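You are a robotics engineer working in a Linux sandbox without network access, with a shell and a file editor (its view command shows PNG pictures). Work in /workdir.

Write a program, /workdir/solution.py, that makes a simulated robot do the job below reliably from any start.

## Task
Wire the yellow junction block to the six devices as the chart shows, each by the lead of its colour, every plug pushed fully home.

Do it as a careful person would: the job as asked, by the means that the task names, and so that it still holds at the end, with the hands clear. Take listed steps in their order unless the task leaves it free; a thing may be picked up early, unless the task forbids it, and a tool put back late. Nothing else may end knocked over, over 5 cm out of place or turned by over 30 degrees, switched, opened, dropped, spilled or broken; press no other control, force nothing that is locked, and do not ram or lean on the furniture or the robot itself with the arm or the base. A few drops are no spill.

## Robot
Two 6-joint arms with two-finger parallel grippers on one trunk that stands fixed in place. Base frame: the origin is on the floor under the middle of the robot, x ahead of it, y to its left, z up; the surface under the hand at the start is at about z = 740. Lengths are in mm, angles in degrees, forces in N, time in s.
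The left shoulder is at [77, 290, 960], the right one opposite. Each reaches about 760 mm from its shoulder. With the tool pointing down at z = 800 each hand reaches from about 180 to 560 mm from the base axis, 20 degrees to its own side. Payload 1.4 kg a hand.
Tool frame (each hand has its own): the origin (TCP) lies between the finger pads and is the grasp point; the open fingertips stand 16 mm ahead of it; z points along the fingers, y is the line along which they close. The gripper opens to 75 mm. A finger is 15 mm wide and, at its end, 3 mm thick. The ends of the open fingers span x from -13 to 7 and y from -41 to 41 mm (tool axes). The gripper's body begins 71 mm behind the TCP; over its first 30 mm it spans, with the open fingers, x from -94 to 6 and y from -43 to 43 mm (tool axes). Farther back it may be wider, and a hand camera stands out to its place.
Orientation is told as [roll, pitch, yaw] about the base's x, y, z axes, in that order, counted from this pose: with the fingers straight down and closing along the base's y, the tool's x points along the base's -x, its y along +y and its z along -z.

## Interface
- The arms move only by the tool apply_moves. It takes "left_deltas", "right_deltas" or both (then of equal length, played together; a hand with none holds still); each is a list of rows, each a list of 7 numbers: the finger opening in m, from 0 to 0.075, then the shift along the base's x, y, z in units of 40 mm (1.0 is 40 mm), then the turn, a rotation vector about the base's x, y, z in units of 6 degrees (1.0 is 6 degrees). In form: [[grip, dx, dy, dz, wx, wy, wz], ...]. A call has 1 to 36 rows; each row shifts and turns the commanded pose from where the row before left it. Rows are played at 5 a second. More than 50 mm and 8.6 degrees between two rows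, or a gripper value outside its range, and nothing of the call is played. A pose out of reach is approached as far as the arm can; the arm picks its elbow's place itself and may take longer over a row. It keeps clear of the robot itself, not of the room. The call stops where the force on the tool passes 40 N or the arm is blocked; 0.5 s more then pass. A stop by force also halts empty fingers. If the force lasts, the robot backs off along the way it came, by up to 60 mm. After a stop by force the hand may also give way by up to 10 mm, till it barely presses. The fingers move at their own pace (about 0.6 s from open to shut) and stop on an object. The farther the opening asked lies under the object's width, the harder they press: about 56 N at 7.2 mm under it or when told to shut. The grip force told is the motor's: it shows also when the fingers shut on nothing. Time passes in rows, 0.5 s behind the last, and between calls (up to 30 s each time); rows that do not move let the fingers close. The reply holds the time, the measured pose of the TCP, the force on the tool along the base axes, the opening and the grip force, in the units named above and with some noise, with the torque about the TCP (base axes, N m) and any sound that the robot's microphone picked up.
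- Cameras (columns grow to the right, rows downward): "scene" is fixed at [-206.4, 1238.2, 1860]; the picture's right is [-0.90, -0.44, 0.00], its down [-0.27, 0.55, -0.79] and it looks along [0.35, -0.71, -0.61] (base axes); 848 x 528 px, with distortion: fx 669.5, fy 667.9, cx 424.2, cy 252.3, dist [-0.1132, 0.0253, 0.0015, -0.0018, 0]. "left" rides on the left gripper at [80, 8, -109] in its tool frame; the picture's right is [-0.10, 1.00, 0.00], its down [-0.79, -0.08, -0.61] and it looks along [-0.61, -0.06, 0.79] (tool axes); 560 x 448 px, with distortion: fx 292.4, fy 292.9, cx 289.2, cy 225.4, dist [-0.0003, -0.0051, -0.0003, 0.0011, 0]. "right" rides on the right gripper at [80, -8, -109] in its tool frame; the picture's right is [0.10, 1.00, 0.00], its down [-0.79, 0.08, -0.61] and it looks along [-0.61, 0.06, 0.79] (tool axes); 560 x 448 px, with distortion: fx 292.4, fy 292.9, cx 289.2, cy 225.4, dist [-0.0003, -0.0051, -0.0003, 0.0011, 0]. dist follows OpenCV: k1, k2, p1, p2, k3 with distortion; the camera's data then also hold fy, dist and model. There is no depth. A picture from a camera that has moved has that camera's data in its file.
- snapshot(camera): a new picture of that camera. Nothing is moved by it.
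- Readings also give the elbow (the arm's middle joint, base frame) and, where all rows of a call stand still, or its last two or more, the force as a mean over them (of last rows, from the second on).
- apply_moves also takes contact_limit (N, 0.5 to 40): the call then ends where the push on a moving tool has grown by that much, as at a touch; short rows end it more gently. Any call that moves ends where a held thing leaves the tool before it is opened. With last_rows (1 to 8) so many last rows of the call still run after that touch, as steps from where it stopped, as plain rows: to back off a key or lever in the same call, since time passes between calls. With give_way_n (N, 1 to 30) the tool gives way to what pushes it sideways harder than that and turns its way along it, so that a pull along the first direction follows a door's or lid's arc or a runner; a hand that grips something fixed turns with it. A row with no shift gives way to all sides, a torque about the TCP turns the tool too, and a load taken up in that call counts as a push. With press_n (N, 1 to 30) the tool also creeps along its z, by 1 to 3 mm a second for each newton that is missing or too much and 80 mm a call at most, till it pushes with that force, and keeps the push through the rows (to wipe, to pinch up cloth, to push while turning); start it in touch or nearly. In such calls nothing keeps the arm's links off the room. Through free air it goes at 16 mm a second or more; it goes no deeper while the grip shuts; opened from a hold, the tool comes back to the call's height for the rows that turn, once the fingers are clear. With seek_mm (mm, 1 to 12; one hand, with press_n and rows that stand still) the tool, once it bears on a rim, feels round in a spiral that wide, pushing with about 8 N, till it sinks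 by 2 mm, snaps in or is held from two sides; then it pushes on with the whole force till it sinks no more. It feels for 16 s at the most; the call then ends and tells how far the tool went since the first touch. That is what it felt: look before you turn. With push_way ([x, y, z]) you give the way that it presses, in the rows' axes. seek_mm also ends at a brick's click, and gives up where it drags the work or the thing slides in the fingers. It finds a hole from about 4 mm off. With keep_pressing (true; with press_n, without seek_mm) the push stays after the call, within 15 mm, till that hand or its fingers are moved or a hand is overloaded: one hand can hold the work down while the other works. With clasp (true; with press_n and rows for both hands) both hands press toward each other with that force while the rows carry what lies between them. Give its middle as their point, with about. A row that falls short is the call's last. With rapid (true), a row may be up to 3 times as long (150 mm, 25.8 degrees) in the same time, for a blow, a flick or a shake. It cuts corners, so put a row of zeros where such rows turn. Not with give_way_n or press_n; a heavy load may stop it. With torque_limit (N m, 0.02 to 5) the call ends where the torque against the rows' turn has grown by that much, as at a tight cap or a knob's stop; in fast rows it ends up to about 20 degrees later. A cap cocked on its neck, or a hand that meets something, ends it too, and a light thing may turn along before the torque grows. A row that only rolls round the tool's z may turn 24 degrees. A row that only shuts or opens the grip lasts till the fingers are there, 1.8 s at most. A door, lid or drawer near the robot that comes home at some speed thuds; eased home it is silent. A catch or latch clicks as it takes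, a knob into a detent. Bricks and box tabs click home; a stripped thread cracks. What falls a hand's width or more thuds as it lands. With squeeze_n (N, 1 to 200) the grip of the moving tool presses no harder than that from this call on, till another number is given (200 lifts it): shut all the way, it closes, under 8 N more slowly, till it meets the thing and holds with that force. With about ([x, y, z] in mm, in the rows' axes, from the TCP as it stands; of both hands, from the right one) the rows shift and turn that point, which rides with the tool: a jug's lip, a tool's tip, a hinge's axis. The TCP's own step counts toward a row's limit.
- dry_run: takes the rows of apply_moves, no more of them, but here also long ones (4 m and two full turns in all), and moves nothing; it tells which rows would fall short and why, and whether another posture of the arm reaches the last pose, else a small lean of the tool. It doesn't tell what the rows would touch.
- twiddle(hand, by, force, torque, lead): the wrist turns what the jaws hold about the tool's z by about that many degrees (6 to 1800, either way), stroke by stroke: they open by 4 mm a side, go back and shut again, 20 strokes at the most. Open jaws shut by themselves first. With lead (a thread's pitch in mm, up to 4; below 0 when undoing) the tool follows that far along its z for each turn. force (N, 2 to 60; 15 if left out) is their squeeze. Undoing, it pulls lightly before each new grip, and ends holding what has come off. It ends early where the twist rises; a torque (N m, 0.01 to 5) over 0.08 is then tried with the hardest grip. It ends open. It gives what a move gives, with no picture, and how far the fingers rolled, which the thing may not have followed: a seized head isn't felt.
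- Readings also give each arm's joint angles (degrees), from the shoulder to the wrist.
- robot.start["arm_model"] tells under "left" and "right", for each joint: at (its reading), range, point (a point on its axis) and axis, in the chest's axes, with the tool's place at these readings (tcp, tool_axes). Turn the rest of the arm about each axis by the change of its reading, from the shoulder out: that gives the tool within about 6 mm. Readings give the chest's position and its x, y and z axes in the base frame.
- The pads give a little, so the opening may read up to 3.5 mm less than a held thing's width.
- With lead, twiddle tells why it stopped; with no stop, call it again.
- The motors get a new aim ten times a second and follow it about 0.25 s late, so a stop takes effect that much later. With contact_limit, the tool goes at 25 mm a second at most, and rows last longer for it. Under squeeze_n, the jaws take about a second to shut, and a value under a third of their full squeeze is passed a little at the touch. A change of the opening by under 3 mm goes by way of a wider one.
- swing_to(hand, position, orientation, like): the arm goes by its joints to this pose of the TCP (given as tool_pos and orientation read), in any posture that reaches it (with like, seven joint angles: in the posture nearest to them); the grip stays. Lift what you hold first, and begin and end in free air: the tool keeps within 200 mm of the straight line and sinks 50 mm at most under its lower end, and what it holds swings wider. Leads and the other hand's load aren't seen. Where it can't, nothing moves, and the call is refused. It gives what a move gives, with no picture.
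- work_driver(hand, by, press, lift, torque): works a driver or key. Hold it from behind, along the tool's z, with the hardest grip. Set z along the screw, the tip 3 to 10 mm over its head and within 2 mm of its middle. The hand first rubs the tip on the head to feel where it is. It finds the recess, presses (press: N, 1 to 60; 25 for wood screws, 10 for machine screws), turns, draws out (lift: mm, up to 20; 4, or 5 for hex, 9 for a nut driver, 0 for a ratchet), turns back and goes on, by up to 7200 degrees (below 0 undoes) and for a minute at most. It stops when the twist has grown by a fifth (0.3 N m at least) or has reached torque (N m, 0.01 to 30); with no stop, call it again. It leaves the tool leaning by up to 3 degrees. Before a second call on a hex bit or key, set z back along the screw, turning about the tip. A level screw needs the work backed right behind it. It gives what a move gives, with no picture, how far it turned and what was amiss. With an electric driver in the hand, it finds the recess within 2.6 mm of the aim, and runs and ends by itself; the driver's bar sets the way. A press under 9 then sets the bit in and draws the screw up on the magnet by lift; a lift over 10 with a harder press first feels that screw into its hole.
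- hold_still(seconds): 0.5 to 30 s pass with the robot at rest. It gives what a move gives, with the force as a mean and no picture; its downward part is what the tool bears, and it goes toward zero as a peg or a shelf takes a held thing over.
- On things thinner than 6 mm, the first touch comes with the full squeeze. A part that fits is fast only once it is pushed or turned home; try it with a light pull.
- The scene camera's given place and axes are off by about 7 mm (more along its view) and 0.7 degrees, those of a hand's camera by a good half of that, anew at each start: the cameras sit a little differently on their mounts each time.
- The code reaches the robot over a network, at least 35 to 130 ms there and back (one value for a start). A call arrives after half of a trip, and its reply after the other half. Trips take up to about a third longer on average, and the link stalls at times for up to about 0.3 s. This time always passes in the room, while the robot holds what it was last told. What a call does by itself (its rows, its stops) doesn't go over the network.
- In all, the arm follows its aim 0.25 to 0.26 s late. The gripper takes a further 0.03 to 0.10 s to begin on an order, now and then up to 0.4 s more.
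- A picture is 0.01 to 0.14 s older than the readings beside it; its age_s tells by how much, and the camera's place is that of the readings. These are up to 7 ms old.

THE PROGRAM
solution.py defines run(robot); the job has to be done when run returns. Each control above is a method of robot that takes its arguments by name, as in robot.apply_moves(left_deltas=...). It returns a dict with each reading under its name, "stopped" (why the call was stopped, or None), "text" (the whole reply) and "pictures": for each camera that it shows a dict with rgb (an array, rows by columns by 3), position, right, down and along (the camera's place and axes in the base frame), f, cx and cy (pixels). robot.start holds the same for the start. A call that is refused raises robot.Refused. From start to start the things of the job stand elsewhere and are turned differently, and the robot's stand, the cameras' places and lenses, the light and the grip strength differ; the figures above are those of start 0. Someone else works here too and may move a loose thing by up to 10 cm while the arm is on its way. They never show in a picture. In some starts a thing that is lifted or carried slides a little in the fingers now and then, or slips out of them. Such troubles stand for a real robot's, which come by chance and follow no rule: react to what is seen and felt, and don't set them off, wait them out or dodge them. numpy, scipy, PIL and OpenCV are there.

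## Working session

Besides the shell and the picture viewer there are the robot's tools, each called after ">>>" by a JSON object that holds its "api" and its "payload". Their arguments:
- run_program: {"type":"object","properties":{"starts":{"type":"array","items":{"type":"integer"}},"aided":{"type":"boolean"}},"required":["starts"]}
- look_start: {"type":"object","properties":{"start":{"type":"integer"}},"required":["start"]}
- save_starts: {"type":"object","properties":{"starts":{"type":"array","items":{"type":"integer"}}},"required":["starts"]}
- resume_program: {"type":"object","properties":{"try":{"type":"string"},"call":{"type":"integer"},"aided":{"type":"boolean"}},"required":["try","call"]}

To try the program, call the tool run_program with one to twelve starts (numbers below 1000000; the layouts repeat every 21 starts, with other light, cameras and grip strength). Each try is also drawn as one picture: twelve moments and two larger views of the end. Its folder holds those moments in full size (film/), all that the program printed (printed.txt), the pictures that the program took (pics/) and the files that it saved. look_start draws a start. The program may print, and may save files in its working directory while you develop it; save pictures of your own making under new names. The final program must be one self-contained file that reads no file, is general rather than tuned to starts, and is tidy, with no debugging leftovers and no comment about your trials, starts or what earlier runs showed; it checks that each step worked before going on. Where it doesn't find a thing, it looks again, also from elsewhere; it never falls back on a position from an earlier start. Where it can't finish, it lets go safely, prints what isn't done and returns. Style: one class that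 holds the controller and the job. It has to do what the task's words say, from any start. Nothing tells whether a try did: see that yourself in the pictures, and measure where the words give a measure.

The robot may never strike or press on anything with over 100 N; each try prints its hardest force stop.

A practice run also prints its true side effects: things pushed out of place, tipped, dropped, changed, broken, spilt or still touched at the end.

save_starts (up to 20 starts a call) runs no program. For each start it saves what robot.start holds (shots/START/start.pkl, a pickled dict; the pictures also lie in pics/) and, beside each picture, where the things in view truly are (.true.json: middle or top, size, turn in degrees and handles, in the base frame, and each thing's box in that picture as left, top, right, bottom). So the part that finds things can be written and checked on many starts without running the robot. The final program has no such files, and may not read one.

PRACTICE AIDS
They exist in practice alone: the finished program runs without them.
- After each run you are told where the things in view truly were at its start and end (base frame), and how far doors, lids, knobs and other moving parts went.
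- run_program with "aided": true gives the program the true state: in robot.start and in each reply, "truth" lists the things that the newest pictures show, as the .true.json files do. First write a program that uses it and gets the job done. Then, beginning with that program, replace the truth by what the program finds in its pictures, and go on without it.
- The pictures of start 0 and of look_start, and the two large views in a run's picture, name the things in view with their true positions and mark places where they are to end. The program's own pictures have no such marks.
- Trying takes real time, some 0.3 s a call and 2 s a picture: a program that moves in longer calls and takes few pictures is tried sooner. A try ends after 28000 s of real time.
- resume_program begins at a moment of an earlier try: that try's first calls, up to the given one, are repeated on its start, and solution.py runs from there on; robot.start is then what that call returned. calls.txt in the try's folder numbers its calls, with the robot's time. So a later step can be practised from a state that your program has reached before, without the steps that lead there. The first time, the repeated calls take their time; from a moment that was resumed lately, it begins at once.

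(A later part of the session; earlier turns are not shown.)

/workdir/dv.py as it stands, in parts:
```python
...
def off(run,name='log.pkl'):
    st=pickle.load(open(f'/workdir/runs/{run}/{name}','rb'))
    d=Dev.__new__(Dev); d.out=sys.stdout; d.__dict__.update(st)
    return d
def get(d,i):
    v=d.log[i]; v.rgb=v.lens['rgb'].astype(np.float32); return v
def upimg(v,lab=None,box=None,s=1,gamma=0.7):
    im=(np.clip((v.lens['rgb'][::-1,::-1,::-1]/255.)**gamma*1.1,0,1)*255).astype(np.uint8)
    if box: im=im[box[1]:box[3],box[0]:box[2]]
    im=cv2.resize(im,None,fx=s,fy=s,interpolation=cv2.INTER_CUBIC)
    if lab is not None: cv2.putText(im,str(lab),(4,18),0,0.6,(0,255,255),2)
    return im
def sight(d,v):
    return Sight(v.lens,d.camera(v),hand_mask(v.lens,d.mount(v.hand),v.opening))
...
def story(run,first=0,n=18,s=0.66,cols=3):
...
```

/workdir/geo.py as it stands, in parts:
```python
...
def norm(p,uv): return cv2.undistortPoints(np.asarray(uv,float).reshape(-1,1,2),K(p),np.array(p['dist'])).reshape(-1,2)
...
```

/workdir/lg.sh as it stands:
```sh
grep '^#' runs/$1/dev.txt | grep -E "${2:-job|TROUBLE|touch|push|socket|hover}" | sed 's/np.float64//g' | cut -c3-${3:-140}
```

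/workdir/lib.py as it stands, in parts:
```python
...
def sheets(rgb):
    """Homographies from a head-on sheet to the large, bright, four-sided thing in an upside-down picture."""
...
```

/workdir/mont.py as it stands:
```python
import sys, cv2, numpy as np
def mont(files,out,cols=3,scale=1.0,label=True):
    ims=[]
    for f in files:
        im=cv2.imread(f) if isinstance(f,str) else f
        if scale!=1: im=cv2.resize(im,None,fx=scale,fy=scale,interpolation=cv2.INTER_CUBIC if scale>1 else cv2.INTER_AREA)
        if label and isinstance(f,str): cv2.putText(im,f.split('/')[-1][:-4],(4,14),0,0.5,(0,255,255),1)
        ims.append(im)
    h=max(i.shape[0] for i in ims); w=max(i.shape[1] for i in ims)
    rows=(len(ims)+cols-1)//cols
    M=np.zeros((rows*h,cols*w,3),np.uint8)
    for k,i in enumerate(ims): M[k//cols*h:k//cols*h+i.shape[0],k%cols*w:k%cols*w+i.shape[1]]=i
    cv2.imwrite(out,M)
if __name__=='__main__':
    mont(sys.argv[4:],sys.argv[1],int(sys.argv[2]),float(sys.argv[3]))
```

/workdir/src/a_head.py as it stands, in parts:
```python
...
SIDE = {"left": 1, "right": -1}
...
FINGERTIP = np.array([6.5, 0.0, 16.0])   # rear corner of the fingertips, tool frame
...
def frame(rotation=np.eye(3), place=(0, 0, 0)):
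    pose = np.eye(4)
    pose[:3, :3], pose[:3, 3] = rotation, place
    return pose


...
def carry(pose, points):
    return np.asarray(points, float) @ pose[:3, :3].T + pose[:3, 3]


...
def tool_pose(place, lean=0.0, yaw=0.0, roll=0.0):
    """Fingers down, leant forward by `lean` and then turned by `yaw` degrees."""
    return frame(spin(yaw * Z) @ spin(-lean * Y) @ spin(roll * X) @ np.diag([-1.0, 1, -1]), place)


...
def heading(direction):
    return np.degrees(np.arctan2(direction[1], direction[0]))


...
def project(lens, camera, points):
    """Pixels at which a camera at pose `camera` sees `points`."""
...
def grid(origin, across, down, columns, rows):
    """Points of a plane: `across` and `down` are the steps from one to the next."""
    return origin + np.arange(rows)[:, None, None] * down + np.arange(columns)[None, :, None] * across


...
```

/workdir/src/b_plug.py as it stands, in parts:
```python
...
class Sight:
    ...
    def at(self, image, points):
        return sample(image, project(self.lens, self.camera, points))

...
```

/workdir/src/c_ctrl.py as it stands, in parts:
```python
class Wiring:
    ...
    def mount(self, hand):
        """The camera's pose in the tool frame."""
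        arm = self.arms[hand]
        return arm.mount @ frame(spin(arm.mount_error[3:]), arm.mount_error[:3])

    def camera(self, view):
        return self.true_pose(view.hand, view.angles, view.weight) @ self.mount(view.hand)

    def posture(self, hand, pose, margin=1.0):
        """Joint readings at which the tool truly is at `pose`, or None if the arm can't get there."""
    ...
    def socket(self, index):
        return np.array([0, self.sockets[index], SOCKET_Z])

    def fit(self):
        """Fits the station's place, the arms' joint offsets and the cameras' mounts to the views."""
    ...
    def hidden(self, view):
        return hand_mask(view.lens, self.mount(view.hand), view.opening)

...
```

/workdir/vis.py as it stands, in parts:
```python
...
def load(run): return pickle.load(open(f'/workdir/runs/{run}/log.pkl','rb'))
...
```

```bash
cd /workdir && sh lg.sh 014_start0 'plugs|end|TROUBLE' 260 | tail -8; grep -n -i "pop\|thud" runs/014_start0/dev.txt | cut -c1-250 | head; ls runs/014_start0; python3 -c "
from dv import *
story('014_start0',6,9)"
```

```text
535.4 plugs [('orange', [-84.0, 307.0], 46, 0.98, 0.0), ('green', [-105.0, -288.0], 22, 0.99, 0.05), ('green', [-74.0, -366.0], 21, 0.99, 0.0), ('black', [-71.0, 23.0], 7, 0.99, 0.0), ('black', [-71.0, 111.0], -2, 0.99, 0.33)] [0, 1, 3, 5, 7, 8, 9] lost set(
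580.0 plugs [('green', [-105.0, -288.0], 22, 0.99, 0.03), ('green', [-75.0, -366.0], 21, 0.99, 0.0), ('black', [-70.0, 110.0], -3, 0.99, 0.59), ('black', [-72.0, 24.0], 7, 0.98, 0.0)] [0, 1, 3, 5, 7, 8, 9, 11] lost set()
657.6 plugs [('green', [-105.0, -288.0], 22, 0.99, 0.03), ('green', [-74.0, -366.0], 22, 0.99, 0.24), ('black', [-114.0, -73.0], 37, 0.95, 0.0)] [0, 1, 3, 5, 7, 8, 9, 10, 11] lost set()
700.2 plugs [('green', [-74.0, -366.0], 22, 0.99, 0.15), ('green', [-105.0, -287.0], 21, 0.97, 0.09)] [0, 1, 3, 4, 5, 7, 8, 9, 10, 11] lost set()
776.9 plugs [('green', [-117.0, 136.0], 67, 0.98, 0.29)] [0, 1, 2, 3, 4, 5, 7, 8, 9, 11] lost {10}
824.0 plugs [] [0, 1, 2, 3, 4, 5, 6, 7, 8, 9, 11] lost {10}
850.4 plugs [] [0, 1, 2, 3, 4, 5, 6, 7, 8, 9, 11] lost {10}
850.4 == end
606:  t 718.7 r n 1 {} tcp [-120.6 -287.7  229.5] lag [ 0.3 -3.6  1.8] F [1.3, 2.6, -3.2]  w 12.4 56.0  heard: pop
cal.pkl
calls.txt
dev.txt
film
film.png
log.pkl
pics
printed.txt
solution.py
```

View /workdir/tmp/a.png

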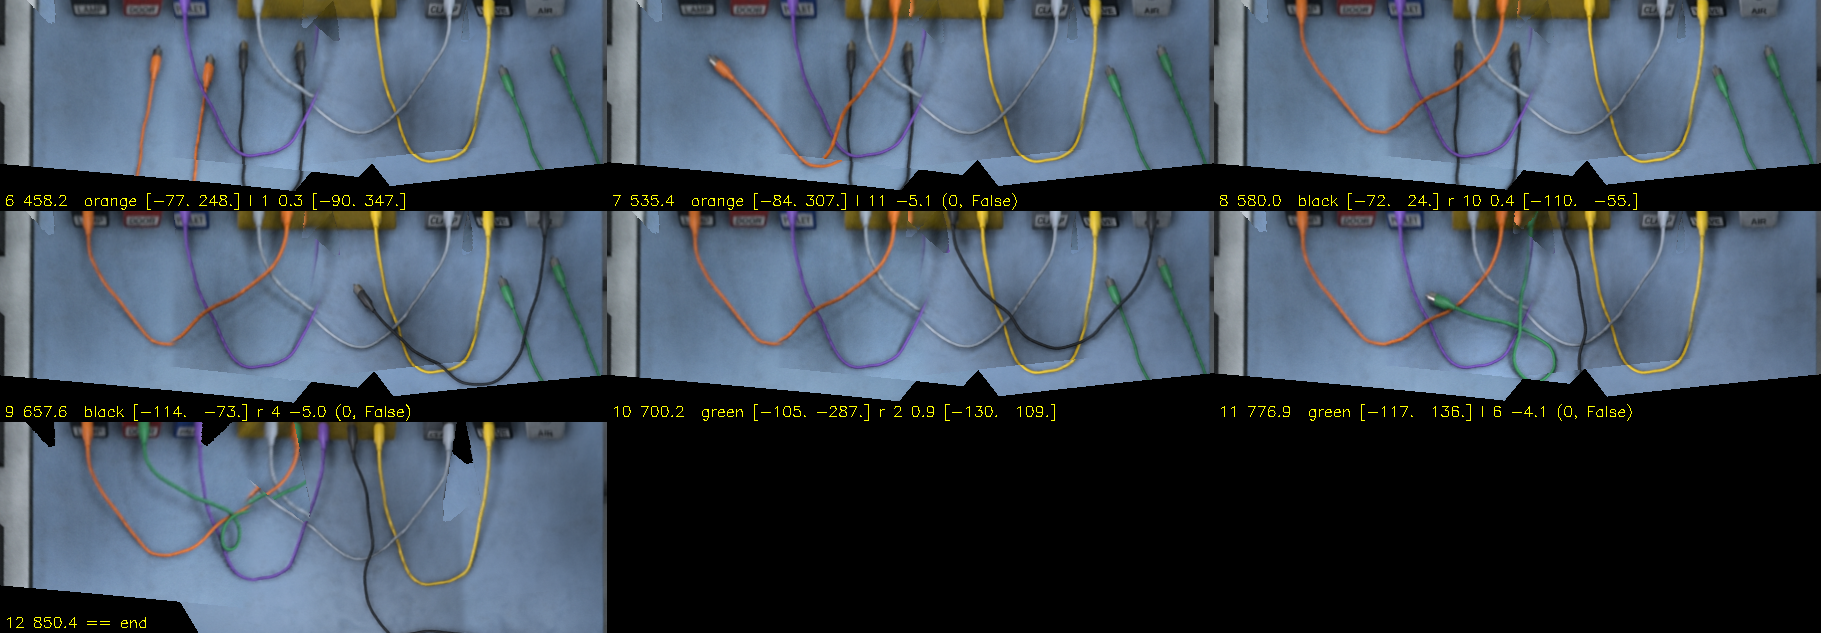

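```bash
cd /workdir && sed -n 588,625p runs/014_start0/dev.txt | cut -c1-150; tail -5 runs/014_start0/printed.txt | cut -c1-300
```

```text
  t 703.5 r n 10 {} tcp [-110.9 -290.5   94.7] lag [0.4 1.9 0.1] F [-1.1, 0.1, 0.6] [-0.33, 0.45, 1.32] w 26.0 0.0 
LOOK 94 right 
  t 704.9 r n 3 {} tcp [-110.7 -291.8   38.4] lag [-0.2  1.4 -0.7] F [0.3, 0.6, 1.2]  w 26.0 0.0 
  t 707.4 r n 11 {'contact_limit': 7} tcp [-110.2 -291.6   18.3] lag [0. 0. 0.] F [-0.7, 0.5, 1.6]  w 26.0 0.1 stopped in row 10 (right hand): the for
  t 708.4 r n 1 {} tcp [-110.3 -291.2   18.4] lag [ 0.1 -0.4 -0.1] F [-0.3, 0.7, -0.3] [0.13, -0.05, 0.05] w 12.4 55.9 
# 708.4 touch height 1.0 width 12.4
  t 709.2 r n 1 {} tcp [-111.5 -291.2   34.2] lag [ 0.2 -0.3  0.2] F [3.1, -0.2, -2.7]  w 12.4 55.8 
  t 710.1 r n 1 {} tcp [-112.7 -291.3   49.4] lag [ 0.4 -0.2  1.2] F [-1.6, -1.0, -1.8]  w 12.4 55.7 
  t 710.9 r n 1 {} tcp [-111.9 -290.5   65.1] lag [-1.5 -1.   1.5] F [2.9, 0.1, -2.4]  w 12.4 56.5 
  t 711.6 r n 1 {} tcp [-113.5 -289.7   81. ] lag [-0.9 -1.7  1.8] F [2.3, -0.7, -1.3]  w 12.4 56.0 
  t 712.4 r n 1 {} tcp [-115.7 -289.6   96.5] lag [ 0.3 -1.8  2.5] F [1.8, -0.7, -2.5]  w 12.4 56.5 
  t 713.2 r n 1 {} tcp [-116.9 -290.6  111.9] lag [ 0.6 -0.7  3.3] F [1.2, 0.1, -2.7]  w 12.4 55.9 
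  t 713.9 r n 1 {} tcp [-116.5 -290.6  129. ] lag [-0.7 -0.6  2.3] F [0.3, 0.0, -3.3]  w 12.4 55.8 
  t 714.7 r n 1 {} tcp [-117.9 -290.3  145.7] lag [-0.3 -1.   1.8] F [2.1, -0.4, -2.3]  w 12.4 56.2 
  t 715.6 r n 1 {} tcp [-118.  -290.1  162.6] lag [-1.2 -1.1  1.2] F [3.4, -0.3, -1.4]  w 12.4 56.1 
  t 716.4 r n 1 {} tcp [-117.8 -289.8  179.1] lag [-2.3 -1.4  0.8] F [3.1, 0.2, -6.1]  w 12.4 56.1 
  t 717.1 r n 1 {} tcp [-117.8 -290.6  195. ] lag [-2.4 -0.6  2.1] F [4.8, 0.9, -9.0]  w 12.4 55.9 
  t 717.9 r n 1 {} tcp [-119.8 -290.4  208.6] lag [-0.5 -0.8  5.6] F [15.2, 1.0, -14.6]  w 12.4 56.2 
  t 718.7 r n 1 {} tcp [-120.6 -287.7  229.5] lag [ 0.3 -3.6  1.8] F [1.3, 2.6, -3.2]  w 12.4 56.0  heard: pop
  t 719.5 r n 1 {} tcp [-120.2 -290.8  247.4] lag [-0.  -0.4  1.1] F [1.6, -1.4, 0.6]  w 12.4 55.8 
  t 720.2 r n 1 {} tcp [-121.  -291.7  264. ] lag [0.7 0.5 1.6] F [3.4, 0.7, 1.3]  w 12.4 55.6 
  t 721.1 r n 1 {} tcp [-121.4 -291.9  280.9] lag [1.2 0.6 2. ] F [0.5, 0.7, -1.9]  w 12.4 55.5 
  t 721.9 r n 1 {} tcp [-121.9 -292.   296.6] lag [1.7 0.8 3.4] F [0.1, 1.1, -1.3]  w 12.4 55.8 
  t 722.7 r n 1 {} tcp [-122.3 -291.4  313.4] lag [2.  0.1 3.3] F [0.0, -1.2, -0.8]  w 12.4 56.2 
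  t 723.4 r n 1 {} tcp [-121.1 -291.6  330.1] lag [0.8 0.4 3.2] F [0.0, 0.5, -2.6]  w 12.4 56.1 
  t 724.2 r n 1 {} tcp [-120.9 -291.6  345.9] lag [0.6 0.3 4.1] F [0.3, -0.8, -1.3]  w 12.4 55.6 
  t 725.0 r n 1 {} tcp [-121.3 -291.1  362.7] lag [ 1.  -0.1  3.9] F [-0.4, -0.4, -1.6]  w 12.4 55.6 
  t 725.8 r n 1 {} tcp [-121.8 -291.5  379.9] lag [1.5 0.2 3.5] F [-1.0, -0.9, -2.9]  w 12.4 56.4 
  t 726.5 r n 1 {} tcp [-121.9 -292.   396.8] lag [1.6 0.8 3.3] F [-0.9, -1.0, -3.1]  w 12.4 56.3 
  t 731.1 r n 20 {} tcp [-120.1 -290.7  585.2] lag [-0.2 -0.5  4.8] F [-1.5, 0.3, -0.7]  w 12.4 55.5 
  t 738.1 r n 32 {} tcp [-95.  110.  585.8] lag [-0.  -1.   4.1] F [0.6, 0.9, 0.2] [0.65, 1.17, 0.59] w 12.4 56.2 
  t 742.2 r n 17 {} tcp [-150.7  110.4  417.2] lag [ 0.8 -1.5  2.8] F [1.0, 2.0, -0.2]  w 12.4 55.9 
  t 746.0 r n 15 {} tcp [-151.    36.9  169.4] lag [1.1 0.1 0.6] F [-2.7, -2.9, -0.7]  w 12.4 55.8 
  t 746.8 r n 1 {} tcp [-152.5   37.6  168.7] lag [ 1.5 -0.7  0.8] F [-0.9, -1.8, -0.6]  w 12.4 55.9 
  t 747.5 r n 1 {} tcp [-143.4   33.5  157. ] lag [1.7 0.8 0.7] F [-1.6, 0.0, 1.6]  w 12.4 56.7 
  t 748.3 r n 1 {} tcp [-134.6   30.7  144.1] lag [2.2 1.  2. ] F [-2.0, -1.6, -0.3]  w 12.4 55.8 
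  t 749.1 r n 1 {} tcp [-123.8   29.4  133. ] lag [ 0.7 -0.3  1.3] F [-3.2, -4.3, -0.6]  w 12.4 56.1 
  t 749.8 r n 1 {} tcp [-114.8   25.9  122.9] lag [ 1.   0.7 -0.2] F [-3.4, -2.9, -0.6]  w 12.4 55.8 
home 11 setbacks 0
```

```bash
cd /workdir && python3 -c "
from dv import *
d=off('014_start0')
ims=[upimg(get(d,i),i) for i in (91,93,94,95)]
mont(ims,'tmp/a.png',2)"; ls runs/014_start0/film
```

```text
00_0s.png
01_36s.png
02_75s.png
03_101s.png
04_145s.png
05_205s.png
06_284s.png
07_399s.png
08_549s.png
09_646s.png
10_756s.png
11_851s.png
```

View /workdir/tmp/a.png

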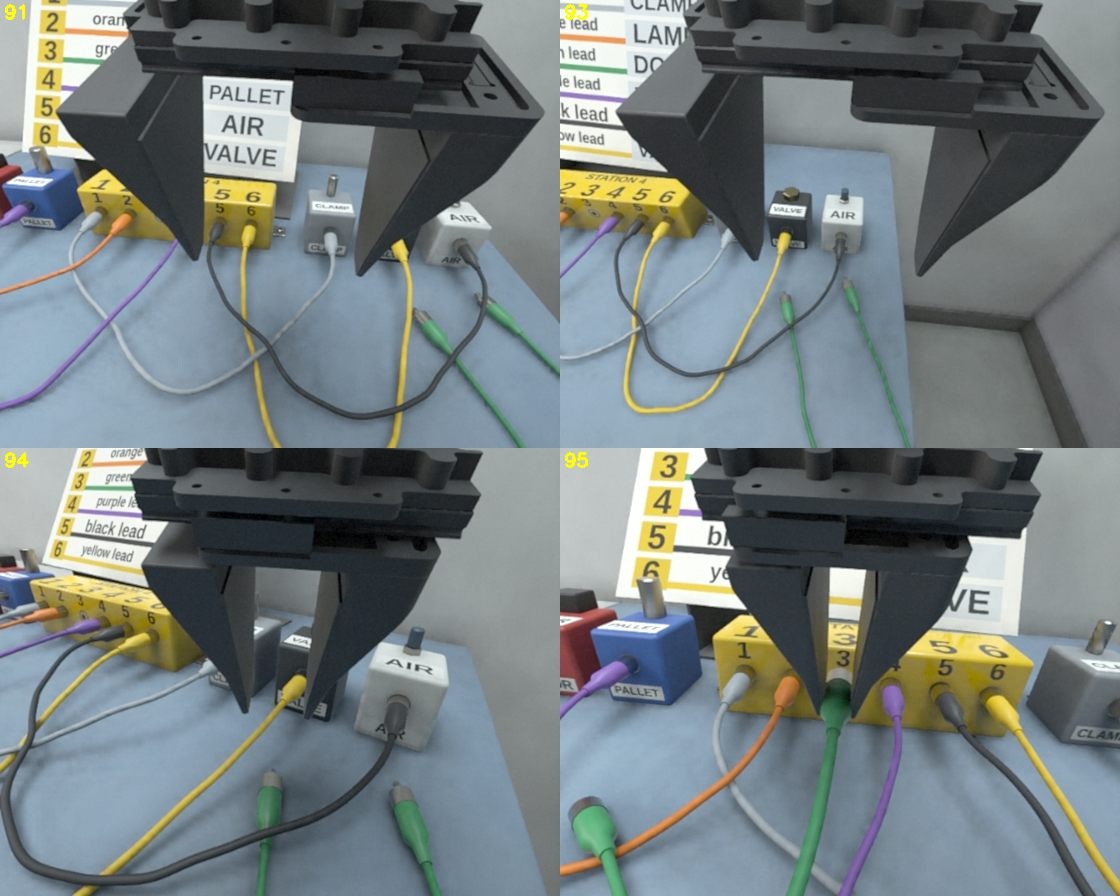

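```bash
cd /workdir && cat > t9.py <<'E'
from dv import *
d=off('014_start0')
print(d.arms['right'].model.limits.tolist())
for x in (-120,-80,-40):
  for z in (110,150,200,260):
    row=[]
    for y in (60,-20,-100,-180,-260,-340,-380):
        best=None
        for lean in range(25,116,5):
            b=heading(carry(d.station,(x,y,z))-d.arms['right'].model.points[0])
            p=tool_pose((x,y,z),lean,0.3*b)
            cam=d.station@p@d.mount('right')
            if d.posture('right',p,4) is not None: best=(lean,int(cam[0,3]))
        row.append(best)
    print(x,z,row)
E
python3 t9.py
python3 - <<'E'
import re,glob,numpy as np
for f in sorted(glob.glob('/workdir/runs/01[34]_*/dev.txt')):
    F=[];seq=[];mx=[]
    for l in open(f):
        m=re.search(r' n 1 \{\} tcp \[(.*?)\] lag \[(.*?)\] F \[(.*?)\].* w 1[23]\.',l)
        if m: seq.append([float(v) for v in m.group(3).split(',')])
        elif seq and 'n 1 ' not in l:
            s=np.array(seq); 
            if len(s)>3: mx.append(round(np.linalg.norm(s,axis=1).max(),1))
            seq=[]
    print(f[-22:],mx)
E
```

```text
[[-148.0, 173.0], [-88.0, 118.0], [2.0, 175.0], [-88.0, 88.0], [2.0, 178.0], [-118.0, 118.0]]
-120 110 [(85, 296), (80, 290), (75, 284), (75, 283), (70, 278), (70, 278), (70, 277)]
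-120 150 [(90, 301), (85, 294), (80, 288), (80, 287), (80, 286), (75, 281), (75, 281)]
-120 200 [(95, 308), (90, 300), (90, 299), (85, 292), (85, 291), (80, 285), (80, 285)]
-120 260 [(100, 315), (95, 307), (95, 305), (95, 304), (95, 303), (90, 296), (95, 302)]
-80 110 [(90, 341), (85, 334), (80, 328), (75, 322), (75, 321), (75, 321), (75, 321)]
-80 150 [(90, 341), (85, 334), (85, 333), (80, 327), (80, 326), (80, 325), (80, 325)]
-80 200 [(95, 347), (90, 340), (90, 339), (85, 332), (85, 331), (85, 330), (85, 330)]
-80 260 [(100, 355), (95, 346), (95, 345), (95, 344), (95, 343), (95, 343), (95, 342)]
-40 110 [(90, 381), (85, 374), (80, 368), (80, 366), (75, 361), (75, 361), (75, 361)]
-40 150 [(95, 387), (90, 379), (85, 372), (85, 371), (80, 365), (80, 365), (80, 365)]
-40 200 [(95, 387), (95, 386), (90, 378), (90, 377), (90, 376), (85, 370), (90, 376)]
-40 260 [(100, 394), (100, 393), (95, 385), (95, 384), (95, 383), (95, 383), (95, 382)]
uns/013_start2/dev.txt []
uns/014_start0/dev.txt [np.float64(4.5), np.float64(4.4), np.float64(4.4), np.float64(5.3), np.float64(3.9), np.float64(3.8), np.float64(3.1), np.float64(3.8), np.float64(6.0), np.float64(3.9), np.float64(4.0), np.float64(3.6), np.float64(5.6), np.float64(3.8), np.float64(5.2), np.float64(21.1), np.float64(5.4), np.float64(4.5)]
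uns/014_start1/dev.txt []
uns/014_start4/dev.txt [np.float64(3.9), np.float64(3.5), np.float64(3.2), np.float64(4.3), np.float64(4.1), np.float64(6.2), np.float64(3.7), np.float64(4.3), np.float64(4.0), np.float64(6.3), np.float64(2.9), np.float64(5.5), np.float64(4.5), np.float64(3.1), np.float64(4.5), np.float64(3.2), np.float64(6.5), np.float64(4.1), np.float64(2.9), np.float64(3.1)]
uns/014_start5/dev.txt []
```

```bash
cd /workdir && cat > t9.py <<'E'
from dv import *
for run in ('014_start0','014_start4','013_start2'):
    d=off(run)
    n=len(d.log)
    idx=[i for i in range(n-22,n) if d.log[i].opening>70]
    print(run,n)
    for i in idx[-10:]:
        v=get(d,i); S=sight(d,v); row=[]
        for k in np.argsort(-np.array(d.sockets)):
            c=d.wanted[k]; P=frame(place=d.socket(k))
            px=project(S.lens,S.camera,carry(P,np.outer((-48,0),X)))
            if not((px>10).all() and (px<(550,438)).all()) or (S.at(S.hidden,carry(P,grid(np.array([-48.,-9,0]),9*Y,8*X,3,7)))>0).any(): row.append('    .'); continue
            try:
                f=S.fit(lambda v: frame(place=d.socket(k)+v),c,(3,.7,.7)); row.append('%5.1f'%f[0,3])
            except Exception as e: row.append('  err')
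        print(i,v.hand[0],S.camera[:3,3].round(),*row)
E
python3 t9.py
```

```text
014_start0 118
108 l [-304.  136.  246.]   4.4   0.3   0.3  -8.7   1.0     .     . -10.9   4.2   0.9     .     .
109 l [-284.  347.  245.]   5.7   2.1   0.2  -2.6  -0.2  -0.0     .     .     .     .     .     .
110 l [-284.  356.  363.]   4.0   0.4     .     .   1.4  -1.0  -0.2  -3.6     .     .     .     .
111 l [-283.   95.  363.]   2.9     .     .  -4.9   0.4  -1.4     .     .     .  -0.1   3.3     .
112 r [-295. -134.  246.]     .     .     .  -0.9   0.2     .     .  -2.0  -1.4  -2.5     .  15.8
113 r [-275. -342.  247.]     .     .     .     .     .     .     .  -6.7   2.3     .   1.2   2.8
114 r [-274. -353.  361.]     .     .     .     .     .  -1.5  -1.1  -3.0     .     .   2.4   7.7
115 r [-274.  -94.  359.]     .  -1.6     .     .     .     .  -1.1  -3.6   0.8     .     .     .
116 l [-292.  302.  338.]   5.9   1.9     .  -3.2   1.5  -0.1   1.1  -3.7   9.5     .     .     .
117 r [-281. -349.  337.]     .     .     .     .     .     .   0.8  -0.3   4.5     .   4.9   8.9
014_start4 113
97 l [-290.  295.  331.]   1.4   3.9  -1.2  -2.6   0.5  -1.0  -0.1  -1.3     .     .     .     .
98 r [-286. -349.  343.]     .     .     .     .     .  -2.4  -2.3  -0.8   3.6     .   3.1   0.3
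102 l [-300.  138.  239.]   4.1   9.9  -0.6  -8.6  -1.3     .     .  -3.2   3.9   1.5     .     .
103 r [-299. -137.  250.]     .     .   0.9  -0.2  -0.4     .     .  -0.9  -1.0  -1.7     .   2.7
104 l [-293.  306.  330.]   2.4   7.0     .  -3.5  -1.3  -2.7  -2.0  -3.4     .     .     .     .
105 r [-288. -348.  344.]     .     .     .     .     .  -2.4  -1.8  -0.8   3.1     .   3.2   1.1
109 l [-297.  139.  240.]   3.9     .  -0.4  -7.5  -0.6     .     .  -5.1   4.9   2.5     .     .
110 r [-298. -134.  252.]     .     .   1.1   0.3  -0.0     .     .  -4.4  -1.1  -2.7     .   3.9
111 l [-296.  304.  334.]   1.9  -2.2     .  -3.3  -0.7  -1.5  -1.4  -2.1   6.7     .     .     .
112 r [-288. -347.  344.]     .     .     .     .     .  -1.3  -1.1  -0.2   3.1     .   3.4   0.8
013_start2 121
103 r [-301. -345.  338.]     .     .     .     .     .  -2.3   3.9   1.6   2.6     .   2.1  -0.4
106 r [-297. -115.  339.]     .  -1.0  -1.1  14.7     .     .   9.7  -3.2   1.1  -0.7     .   4.4
107 l [-307.  305.  346.]   3.3  -1.7     .   7.2   0.2   1.8   4.9  -1.4   8.4     .     .     .
108 r [-302. -345.  339.]     .     .     .     .     .  -2.3   4.6   1.1   3.0     .   2.6  -0.5
111 r [-293. -114.  334.]     .     .  -2.5  15.8     .     .   9.8  -1.7   0.3  -0.4     .   4.3
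112 l [-307.  305.  346.]   3.2  -1.5     .   7.0   0.5   1.6   5.7  -1.2   7.9     .     .     .
113 r [-298. -346.  335.]     .     .     .     .     .  -1.1   4.4   2.0   2.6     .   2.5  -0.6
118 l [-293.  116.  345.]   5.0     .     .  -3.8  -1.5  -0.4     .     .   3.0  -0.6   1.6     .
119 l [-307.  305.  344.]   3.3  -1.6     .  -1.1   0.1   5.4   5.2  -2.3   8.1     .     .     .
120 r [-297. -346.  335.]     .     .     .     .     .  -1.9   4.4   2.2   2.3     .   2.6  -0.7
```

```bash
cd /workdir && ls shots | tr '\n' ' '; python3 - <<'E'
import json,glob
for s in (0,1,5,9):
    for f in sorted(glob.glob(f'/workdir/shots/{s}/pics/*scene.true.json')):
        T=json.load(open(f)); T=T if isinstance(T,list) else T.get('things',T)
        for t in T:
            if 'chart' in t['name'] or 'junction' in t['name']: print(s,{k:v for k,v in t.items() if k not in('box',)})
E
```

```text
0 1 10 11 12 13 14 15 16 17 18 19 2 20 3 4 5 6 7 8 9 
```

```bash
cd /workdir && ls shots/0 shots/0/pics; python3 - <<'E'
import json,glob
f=glob.glob('/workdir/shots/0/**/*.true.json',recursive=True); print(f)
T=json.load(open(f[0])); print(str(T)[:600])
E
```

```text
shots/0:
pics
start.pkl

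shots/0/pics:
000_left.json
000_left.png
000_left.true.json
000_right.json
000_right.png
000_right.true.json
000_scene.json
000_scene.png
000_scene.true.json
['/workdir/shots/0/pics/000_scene.true.json', '/workdir/shots/0/pics/000_right.true.json', '/workdir/shots/0/pics/000_left.true.json']
{'time_s': 0.0, 'things': [{'name': 'grey lead', 'centre': [290.0, -1.0, 744.0], 'corners': [[241.0, -65.0, 742.0], [417.0, 1.0, 747.0], [349.0, 102.0, 747.0], [207.0, -23.0, 742.0]], 'top_z': 747.0, 'box': [417, 263, 484, 295]}, {'name': 'grey plug', 'centre': [370.0, 116.0, 747.0], 'size': [14.0, 14.0, 54.0], 'yaw': -56.0, 'tilt': 89, 'foot_top_z': [740.0, 754.0], 'box': [402, 291, 424, 298]}, {'name': 'grey plug', 'centre': [440.0, 10.0, 747.0], 'size': [14.0, 14.0, 54.0], 'yaw': -68.0, 'tilt': 90, 'foot_top_z': [740.0, 754.0], 'box': [397, 260, 417, 266]}, {'name': 'orange lead', 'centre':
```

```bash
cd /workdir && python3 - <<'E'
import json,glob
for s in range(21):
    T=json.load(open(f'/workdir/shots/{s}/pics/000_scene.true.json'))['things']
    if s==0: print([t['name'] for t in T if 'plug' not in t['name'] and 'lead' not in t['name']])
    for t in T:
        if 'chart' in t['name'] or 'block' in t['name']:
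            if s<21 and 'chart' in t['name'] or s<2: print(s,{k:v for k,v in t.items() if k not in('box','name')})
E
```

```text
[]
```

```bash
cd /workdir && cat > t9.py <<'E'
from dv import *
ims=[]
for run in ('014_start0','014_start1','014_start4','014_start5','013_start2'):
    d=off(run)
    # head-on view on a leaning plane from the chart views
    for i,v in enumerate(d.log):
        cam=d.camera(v)
        if cam[2,2]>-0.2 and cam[2,3]>200 and v.opening>70:
            v=get(d,i); ims.append(upimg(v,f'{run[-6:]} {i} z{cam[2,3]:.0f} p{np.degrees(np.arcsin(cam[2,2])):.0f}',s=.7)); break
print(len(ims))
mont(ims,'tmp/a.png',3)
E
python3 t9.py
```

```text
4
```

View /workdir/tmp/a.png

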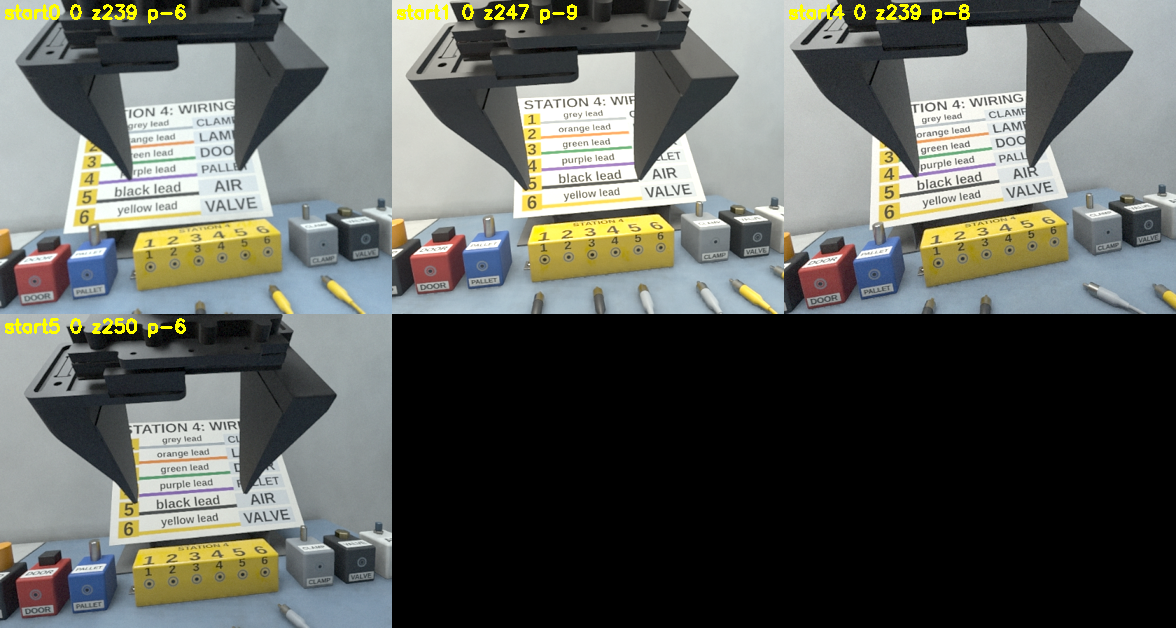

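```bash
cd /workdir && cat > t9.py <<'E'
from dv import *
d=off('014_start0')
iv=[i for i,v in enumerate(d.log) if d.camera(v)[2,2]>0.1][0]
v=get(d,iv); H=next(sheets(v.rgb))
sq=np.float32([(0,0),(400,0),(400,320),(0,320)])
px=cv2.perspectiveTransform(sq[None],H)[0]; print(iv,px.round())
v0=get(d,0); p0=np.array([559,447])-np.array([(125,98),(236,96),(273,218),(65,235)])/.7
def corners(p):
    x,y,z,w,h,t=p; up=np.array([np.sin(t),0,np.cos(t)])*h; b=np.array([x,y,z])
    return np.array([b+up+w/2*Y,b+up-w/2*Y,b-w/2*Y,b+w/2*Y])
f=lambda p: np.r_[(project(v.lens,d.camera(v),corners(p))-px).ravel(),(project(v0.lens,d.camera(v0),corners(p))-p0)[2:].ravel()]
r=least_squares(f,[100,0,70,300,240,.3]); print(r.x.round(2),r.fun.round(1)); C=corners(r.x)
for h,side in SIDE.items():
  tip=project(v.lens,d.mount(h),FINGERTIP+np.outer([-1,1],39*Y)); print(h,'tips',tip.round())
  out=[]
  for x in (-140,-170,-200):
    for y in (60,120):
      for z in range(200,360,10):
        for lean in range(40,90,2):
            p=tool_pose((x,side*y,z),lean,-side*y/10); q=project(v.lens,p@d.mount(h),C)
            m=min(q[:,1].min(),tip[:,1].min()-q[:,1].max(),q[:,0].min(),560-q[:,0].max())
            if m>0: out.append((round(m),x,y,z,lean,round(np.linalg.norm(q[0]-q[3])),round(np.linalg.norm(q[0]-q[1]))))
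  out.sort(reverse=True); n={}
  for o in out:
    key=(o[1],o[2],o[3]//40)
    if key not in n and d.posture(h,tool_pose((o[1],side*o[2],o[3]),o[4],-side*o[2]/10),3) is not None: n[key]=1; print(o,end=' ')
  print()
E
python3 t9.py
```

```text
16 [[445. 180.]
 [205. 201.]
 [124.   1.]
 [486.   0.]]
[210.13  38.56  29.61 524.46 336.96   0.5 ] [  2.3   1.9   1.5  -2.4  14.2  31.3   1.9 -42.8  -6.5  18.7 -15.7  12.6]
left tips [[216. 203.]
 [374. 190.]]

right tips [[199. 171.]
 [365. 186.]]
```

```bash
cd /workdir && cat > t9.py <<'E'
from dv import *
from scipy.optimize import minimize
def corners(p):
    x,y,z,w,h,t=p; t=np.radians(t); up=np.array([np.sin(t),0,np.cos(t)])*h; b=np.array([x,y,z])
    return np.array([b+up+w/2*Y,b+up-w/2*Y,b-w/2*Y,b+w/2*Y])
for run in ('014_start1','014_start5'):
    d=off(run); V=[]
    for i,v in enumerate(d.log):
        cam=d.camera(v)
        if cam[2,2]>-0.2 and cam[2,3]>200:
            v=get(d,i); w=cv2.GaussianBlur(v.rgb.min(2),(0,0),.8); m=(w>.8*np.percentile(w,97)).astype(np.uint8)
            o=max(cv2.findContours(m,cv2.RETR_EXTERNAL,cv2.CHAIN_APPROX_NONE)[0],key=cv2.contourArea); mm=np.zeros_like(m); cv2.fillConvexPoly(mm,cv2.convexHull(o),1)
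            V.append((v,cam,mm,~cv2.dilate(d.hidden(v).astype(np.uint8),np.ones((9,9))).astype(bool)))
    def cost(p):
        c=0
        for v,cam,mm,ok in V:
            m=np.zeros(mm.shape,np.uint8); cv2.fillConvexPoly(m,(project(v.lens,cam,corners(p))*16).astype(np.int32),255,cv2.LINE_AA,4)
            c+=(np.abs(m/255-mm)*ok).sum()
        return c
    r=minimize(cost,[100,0,60,290,230,25],method='Powell',options=dict(xtol=.05,ftol=1e-3)); print(len(V),r.x.round(1),r.fun)
C=corners(r.x)
for h,side in SIDE.items():
  v=[v for v in d.log if v.hand==h][0]
  tip=project(v.lens,d.mount(h),FINGERTIP+np.outer([-1,1],39*Y)); print(h,'tips',tip.round())
  out=[]
  for x in (-140,-170,-200,-230):
    for y in (60,):
      for z in range(120,380,10):
        for lean in range(30,90,2):
            p=tool_pose((x,side*y,z),lean,-side*y/10); q=project(v.lens,p@d.mount(h),C)
            m=min(q[:,1].min(),tip[:,1].min()-q[:,1].max(),q[:,0].min(),560-q[:,0].max())
            if m>-15: out.append((round(m),x,y,z,lean,round(np.linalg.norm(q[0]-q[3])),round(np.linalg.norm(q[0]-q[1]))))
  out.sort(reverse=True); n={}
  for o in out:
    key=(o[1],o[2],o[3]//50)
    if key not in n and d.posture(h,tool_pose((o[1],side*o[2],o[3]),o[4],-side*o[2]/10),3) is not None: n[key]=1; print(o,end=' ')
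  print()
E
python3 t9.py
```

```text
8 [116.4 -44.7  59.6 425.1 302.6  30.3] 17054.086274509802
8 [103.8 -22.9  62.4 421.1 301.1  30.8] 5444.611764705882
left tips [[209. 191.]
 [367. 176.]]
(-1, -230, 60, 170, 82, 170, 190) (-5, -200, 60, 160, 84, 178, 198) (-5, -230, 60, 140, 84, 157, 187) (-7, -230, 60, 200, 78, 178, 192) (-9, -170, 60, 160, 84, 188, 206) (-10, -200, 60, 140, 84, 165, 194) (-12, -140, 60, 150, 86, 196, 214) (-13, -200, 60, 210, 76, 191, 201) (-15, -230, 60, 260, 70, 189, 195) 
right tips [[209. 189.]
 [371. 202.]]
(9, -230, 60, 150, 84, 154, 193) (8, -230, 60, 140, 84, 149, 192) (6, -200, 60, 150, 84, 162, 201) (2, -200, 60, 140, 84, 157, 200) (1, -170, 60, 150, 84, 172, 210) (0, -230, 60, 200, 76, 161, 196) (-3, -170, 60, 140, 84, 167, 208) (-4, -200, 60, 200, 76, 171, 205) (-5, -140, 60, 150, 84, 184, 219) (-6, -230, 60, 260, 68, 167, 199) (-9, -230, 60, 310, 62, 169, 200) (-10, -140, 60, 140, 84, 178, 217) (-10, -230, 60, 360, 56, 167, 200) (-11, -170, 60, 200, 76, 183, 215) (-12, -200, 60, 270, 66, 177, 209) (-14, -200, 60, 300, 62, 178, 210) 
```

```bash
cd /workdir && cat > t9.py <<'E'
from dv import *
def corners(p):
    x,y,z,w,h,t=p; t=np.radians(t); up=np.array([np.sin(t),0,np.cos(t)])*h; b=np.array([x,y,z])
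    return np.array([b+up+w/2*Y,b+up-w/2*Y,b-w/2*Y,b+w/2*Y])
C=corners([104,-10,62,421,301,30.8])
for run in ('014_start1','014_start5'):
  d=off(run)
  for h,side in SIDE.items():
    v=[v for v in d.log if v.hand==h][0]
    tip=project(v.lens,d.mount(h),FINGERTIP)
    for x,y,z,lean,yaw in ((-130,110,280,60,-12),(-140,90,310,62,-9),(-190,60,280,60,-4),(-190,60,240,66,-4),(-190,60,220,70,-4)):
        p=tool_pose((x,side*y,z),lean,side*yaw); q=project(v.lens,p@d.mount(h),C)
        print(h[0],(x,y,z,lean),'bottom',q[2:,1].round(),'overlap',(q[:2,1]-tip[1]).round(),'x',(q[:,0]-tip[0]).round(),d.posture(h,p,3) is not None)
E
python3 t9.py
```

```text
l (-130, 110, 280, 60) bottom [ 58. -26.] overlap [26. 40.] x [ 118. -103. -193.  125.] True
l (-140, 90, 310, 62) bottom [ 20. -63.] overlap [-0. 18.] x [ 115. -109. -203.  132.] True
l (-190, 60, 280, 60) bottom [61. 13.] overlap [23. 40.] x [ 105. -102. -176.  123.] True
l (-190, 60, 240, 66) bottom [61. 13.] overlap [19. 35.] x [ 104. -102. -185.  129.] True
l (-190, 60, 220, 70) bottom [57.  9.] overlap [13. 28.] x [ 103. -102. -190.  133.] True
r (-130, 110, 280, 60) bottom [-19.  61.] overlap [29. 17.] x [  89. -134. -148.  174.] True
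r (-140, 90, 310, 62) bottom [-56.  25.] overlap [  7. -10.] x [  94. -131. -154.  182.] True
r (-190, 60, 280, 60) bottom [19. 65.] overlap [28. 13.] x [  88. -120. -142.  156.] True
r (-190, 60, 240, 66) bottom [20. 66.] overlap [23. 10.] x [  87. -119. -149.  164.] True
r (-190, 60, 220, 70) bottom [16. 62.] overlap [17.  4.] x [  87. -118. -153.  169.] True
l (-130, 110, 280, 60) bottom [ 59. -23.] overlap [25. 39.] x [ 117. -103. -191.  124.] True
l (-140, 90, 310, 62) bottom [ 22. -60.] overlap [-1. 17.] x [ 114. -108. -200.  131.] True
l (-190, 60, 280, 60) bottom [62. 14.] overlap [22. 38.] x [ 104. -102. -174.  122.] True
l (-190, 60, 240, 66) bottom [62. 15.] overlap [18. 33.] x [ 103. -101. -182.  128.] True
l (-190, 60, 220, 70) bottom [58. 11.] overlap [12. 27.] x [ 102. -101. -188.  132.] True
r (-130, 110, 280, 60) bottom [-23.  56.] overlap [28. 17.] x [  96. -129. -147.  181.] True
r (-140, 90, 310, 62) bottom [-60.  19.] overlap [  6. -10.] x [ 100. -126. -154.  189.] True
r (-190, 60, 280, 60) bottom [16. 60.] overlap [27. 13.] x [  94. -115. -140.  163.] True
r (-190, 60, 240, 66) bottom [17. 60.] overlap [22. 10.] x [  94. -114. -147.  171.] True
r (-190, 60, 220, 70) bottom [14. 57.] overlap [16.  4.] x [  94. -113. -152.  176.] True
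```

```bash
cd /workdir && sh lg.sh 014_start4 'job|TROUBLE' | head -20; python3 -c "
from dv import *
story('014_start4',0,15)"
```

```text
81.2 == job yellow [-123. -269.] r 5 0.4 [ -90. -235.]
157.9 == job yellow [-103. -213.] r 8 -5.0 (0, False)
199.2 == job purple [-93. 382.] l 6 0.3 [-90. -19.]
278.5 == job purple [-78. -11.] r 3 -5.0 (0, False)
326.1 == job orange [-86. 272.] l 1 0.2 [-90. 347.]
400.6 == job orange [-92. 326.] l 11 -5.1 (0, False)
447.9 == job black [-74.  38.] r 10 0.4 [-90. -55.]
526.1 == job black [-76. -59.] r 4 -5.0 (0, False)
570.1 == job grey [ -79. -143.] r 9 0.3 [-130.   59.]
647.0 == job grey [-142.   55.] l 0 -5.0 (0, False)
692.3 == job green [ -81. -394.] r 2 0.3 [-90. 139.]
769.1 == job green [-98. 122.] l 7 -5.0 (0, False)
846.5 TROUBLE the green plug did not go in
858.5 == job green [-85. 258.] l 7 -4.1 (0, False)
```

View /workdir/tmp/a.png

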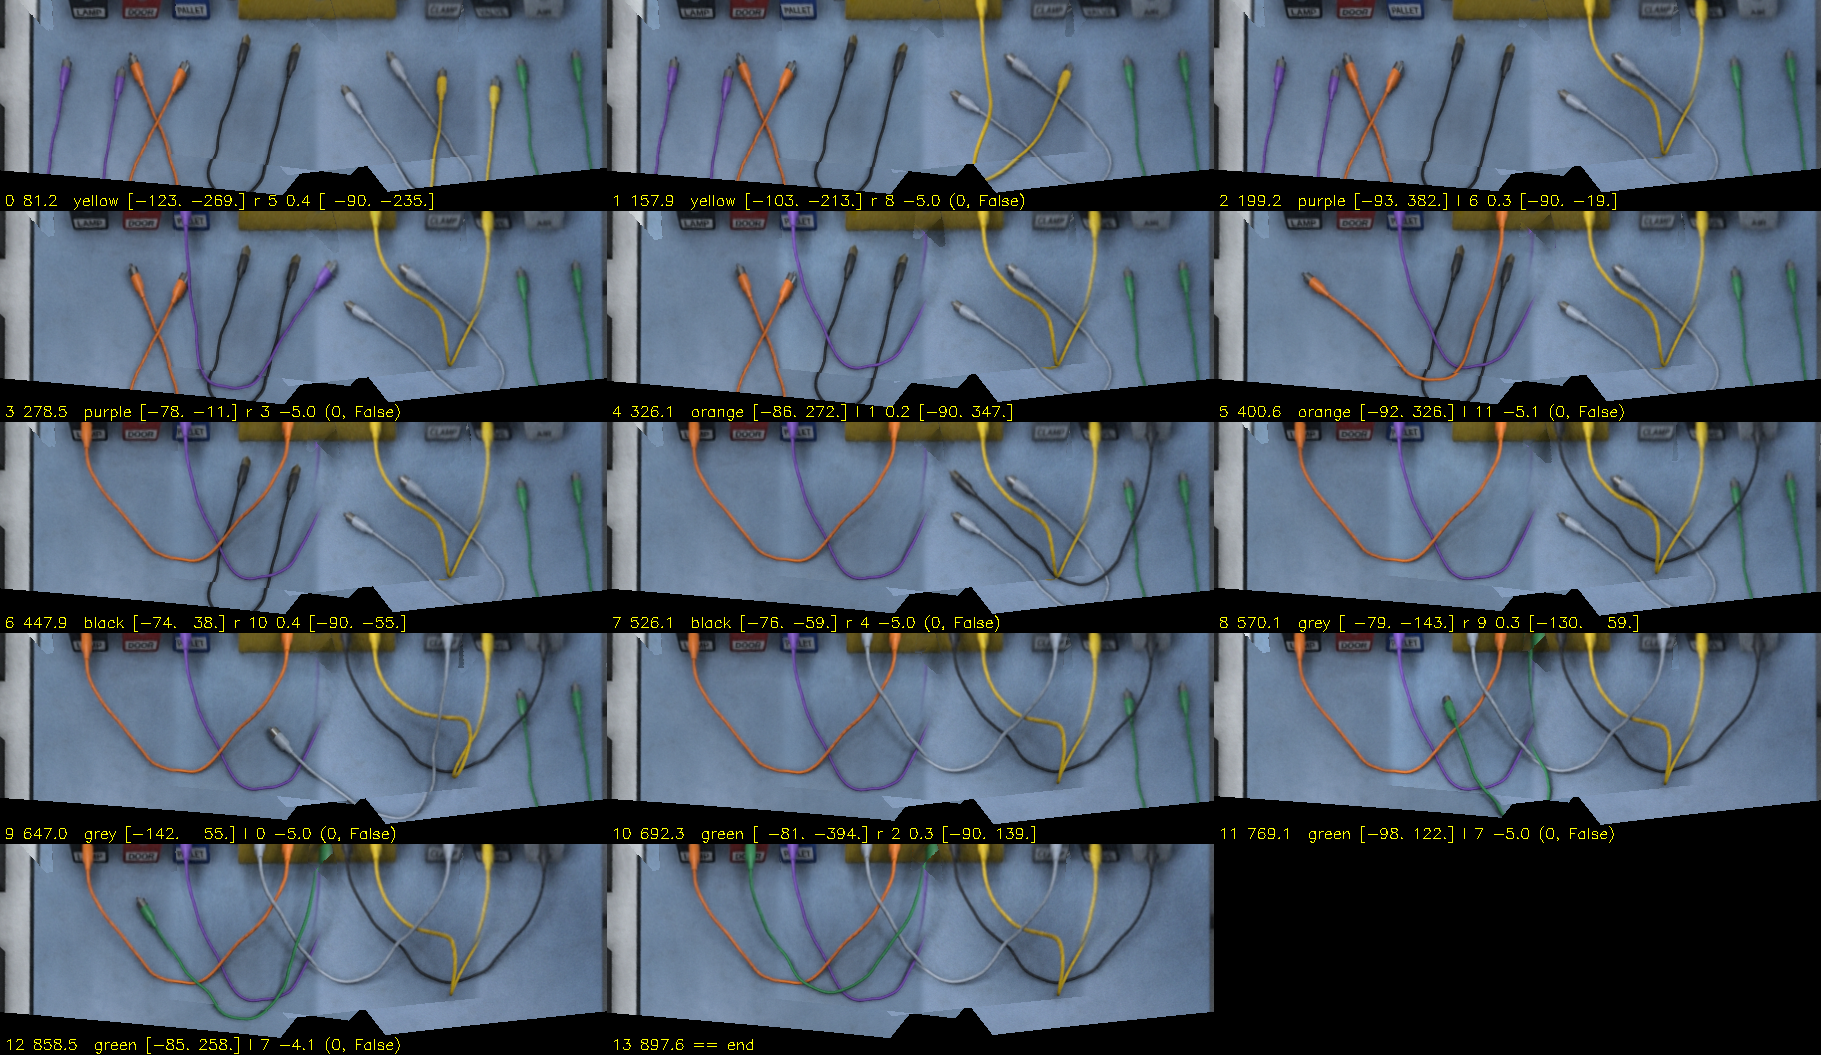

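```bash
cd /workdir && grep '^#' runs/014_start4/dev.txt | tail -22 | head -16 | sed 's/np.float64//g' | cut -c1-170; python3 -c "
from dv import *
d=off('014_start4')
ii=[i for i,v in enumerate(d.log) if 765<v.time<800 and v.opening<70]
mont([upimg(get(d,i),i,box=(140,150,420,448),s=1.5) for i in ii],'tmp/a.png',3)"
```

```text
#    carried model [-78.   20.4  73.6] truth [([-73.0, 24.3, 75.3], 1, 90)]
# 745.3 socket 2 []
# 755.2 push [0. 0. 0.] True deep 5.9 pulled -4.9 None
# 769.1 plugs [('green', [-98.0, 122.0], 27, 0.96, 0.0)] [0, 1, 2, 3, 4, 5, 6, 8, 9, 10, 11] lost set()
# 769.1 == job green [-98. 122.] l 7 -5.0 (0, False)
# 778.0 touch height 0.6 width 12.7
#    carried model [-78.6 268.3  75.9] truth [([-81.2, 270.2, 82.3], 1, 75)]
# 789.9 socket 7 [[1.5, -0.5]]
# 799.7 push [0. 0. 0.] False deep 3.1 pulled -4.4 None
# 809.0 push [0.  0.  2.5] False deep 3.3 pulled -4.5 None
# 817.2 push [-0.  -0.  -2.5] False deep 0.1 pulled -27.9 None
# 827.7 push [0.  2.5 0. ] False deep 0.3 pulled -27.5 None
# 837.1 push [-0.  -2.5 -0. ] False deep 0.2 pulled -26.8 None
# 846.5 TROUBLE the green plug did not go in
# 858.5 plugs [('green', [-85.0, 258.0], 31, 0.99, 0.0)] [0, 1, 2, 3, 4, 5, 6, 8, 9, 10, 11] lost set()
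# 858.5 == job green [-85. 258.] l 7 -4.1 (0, False)
```

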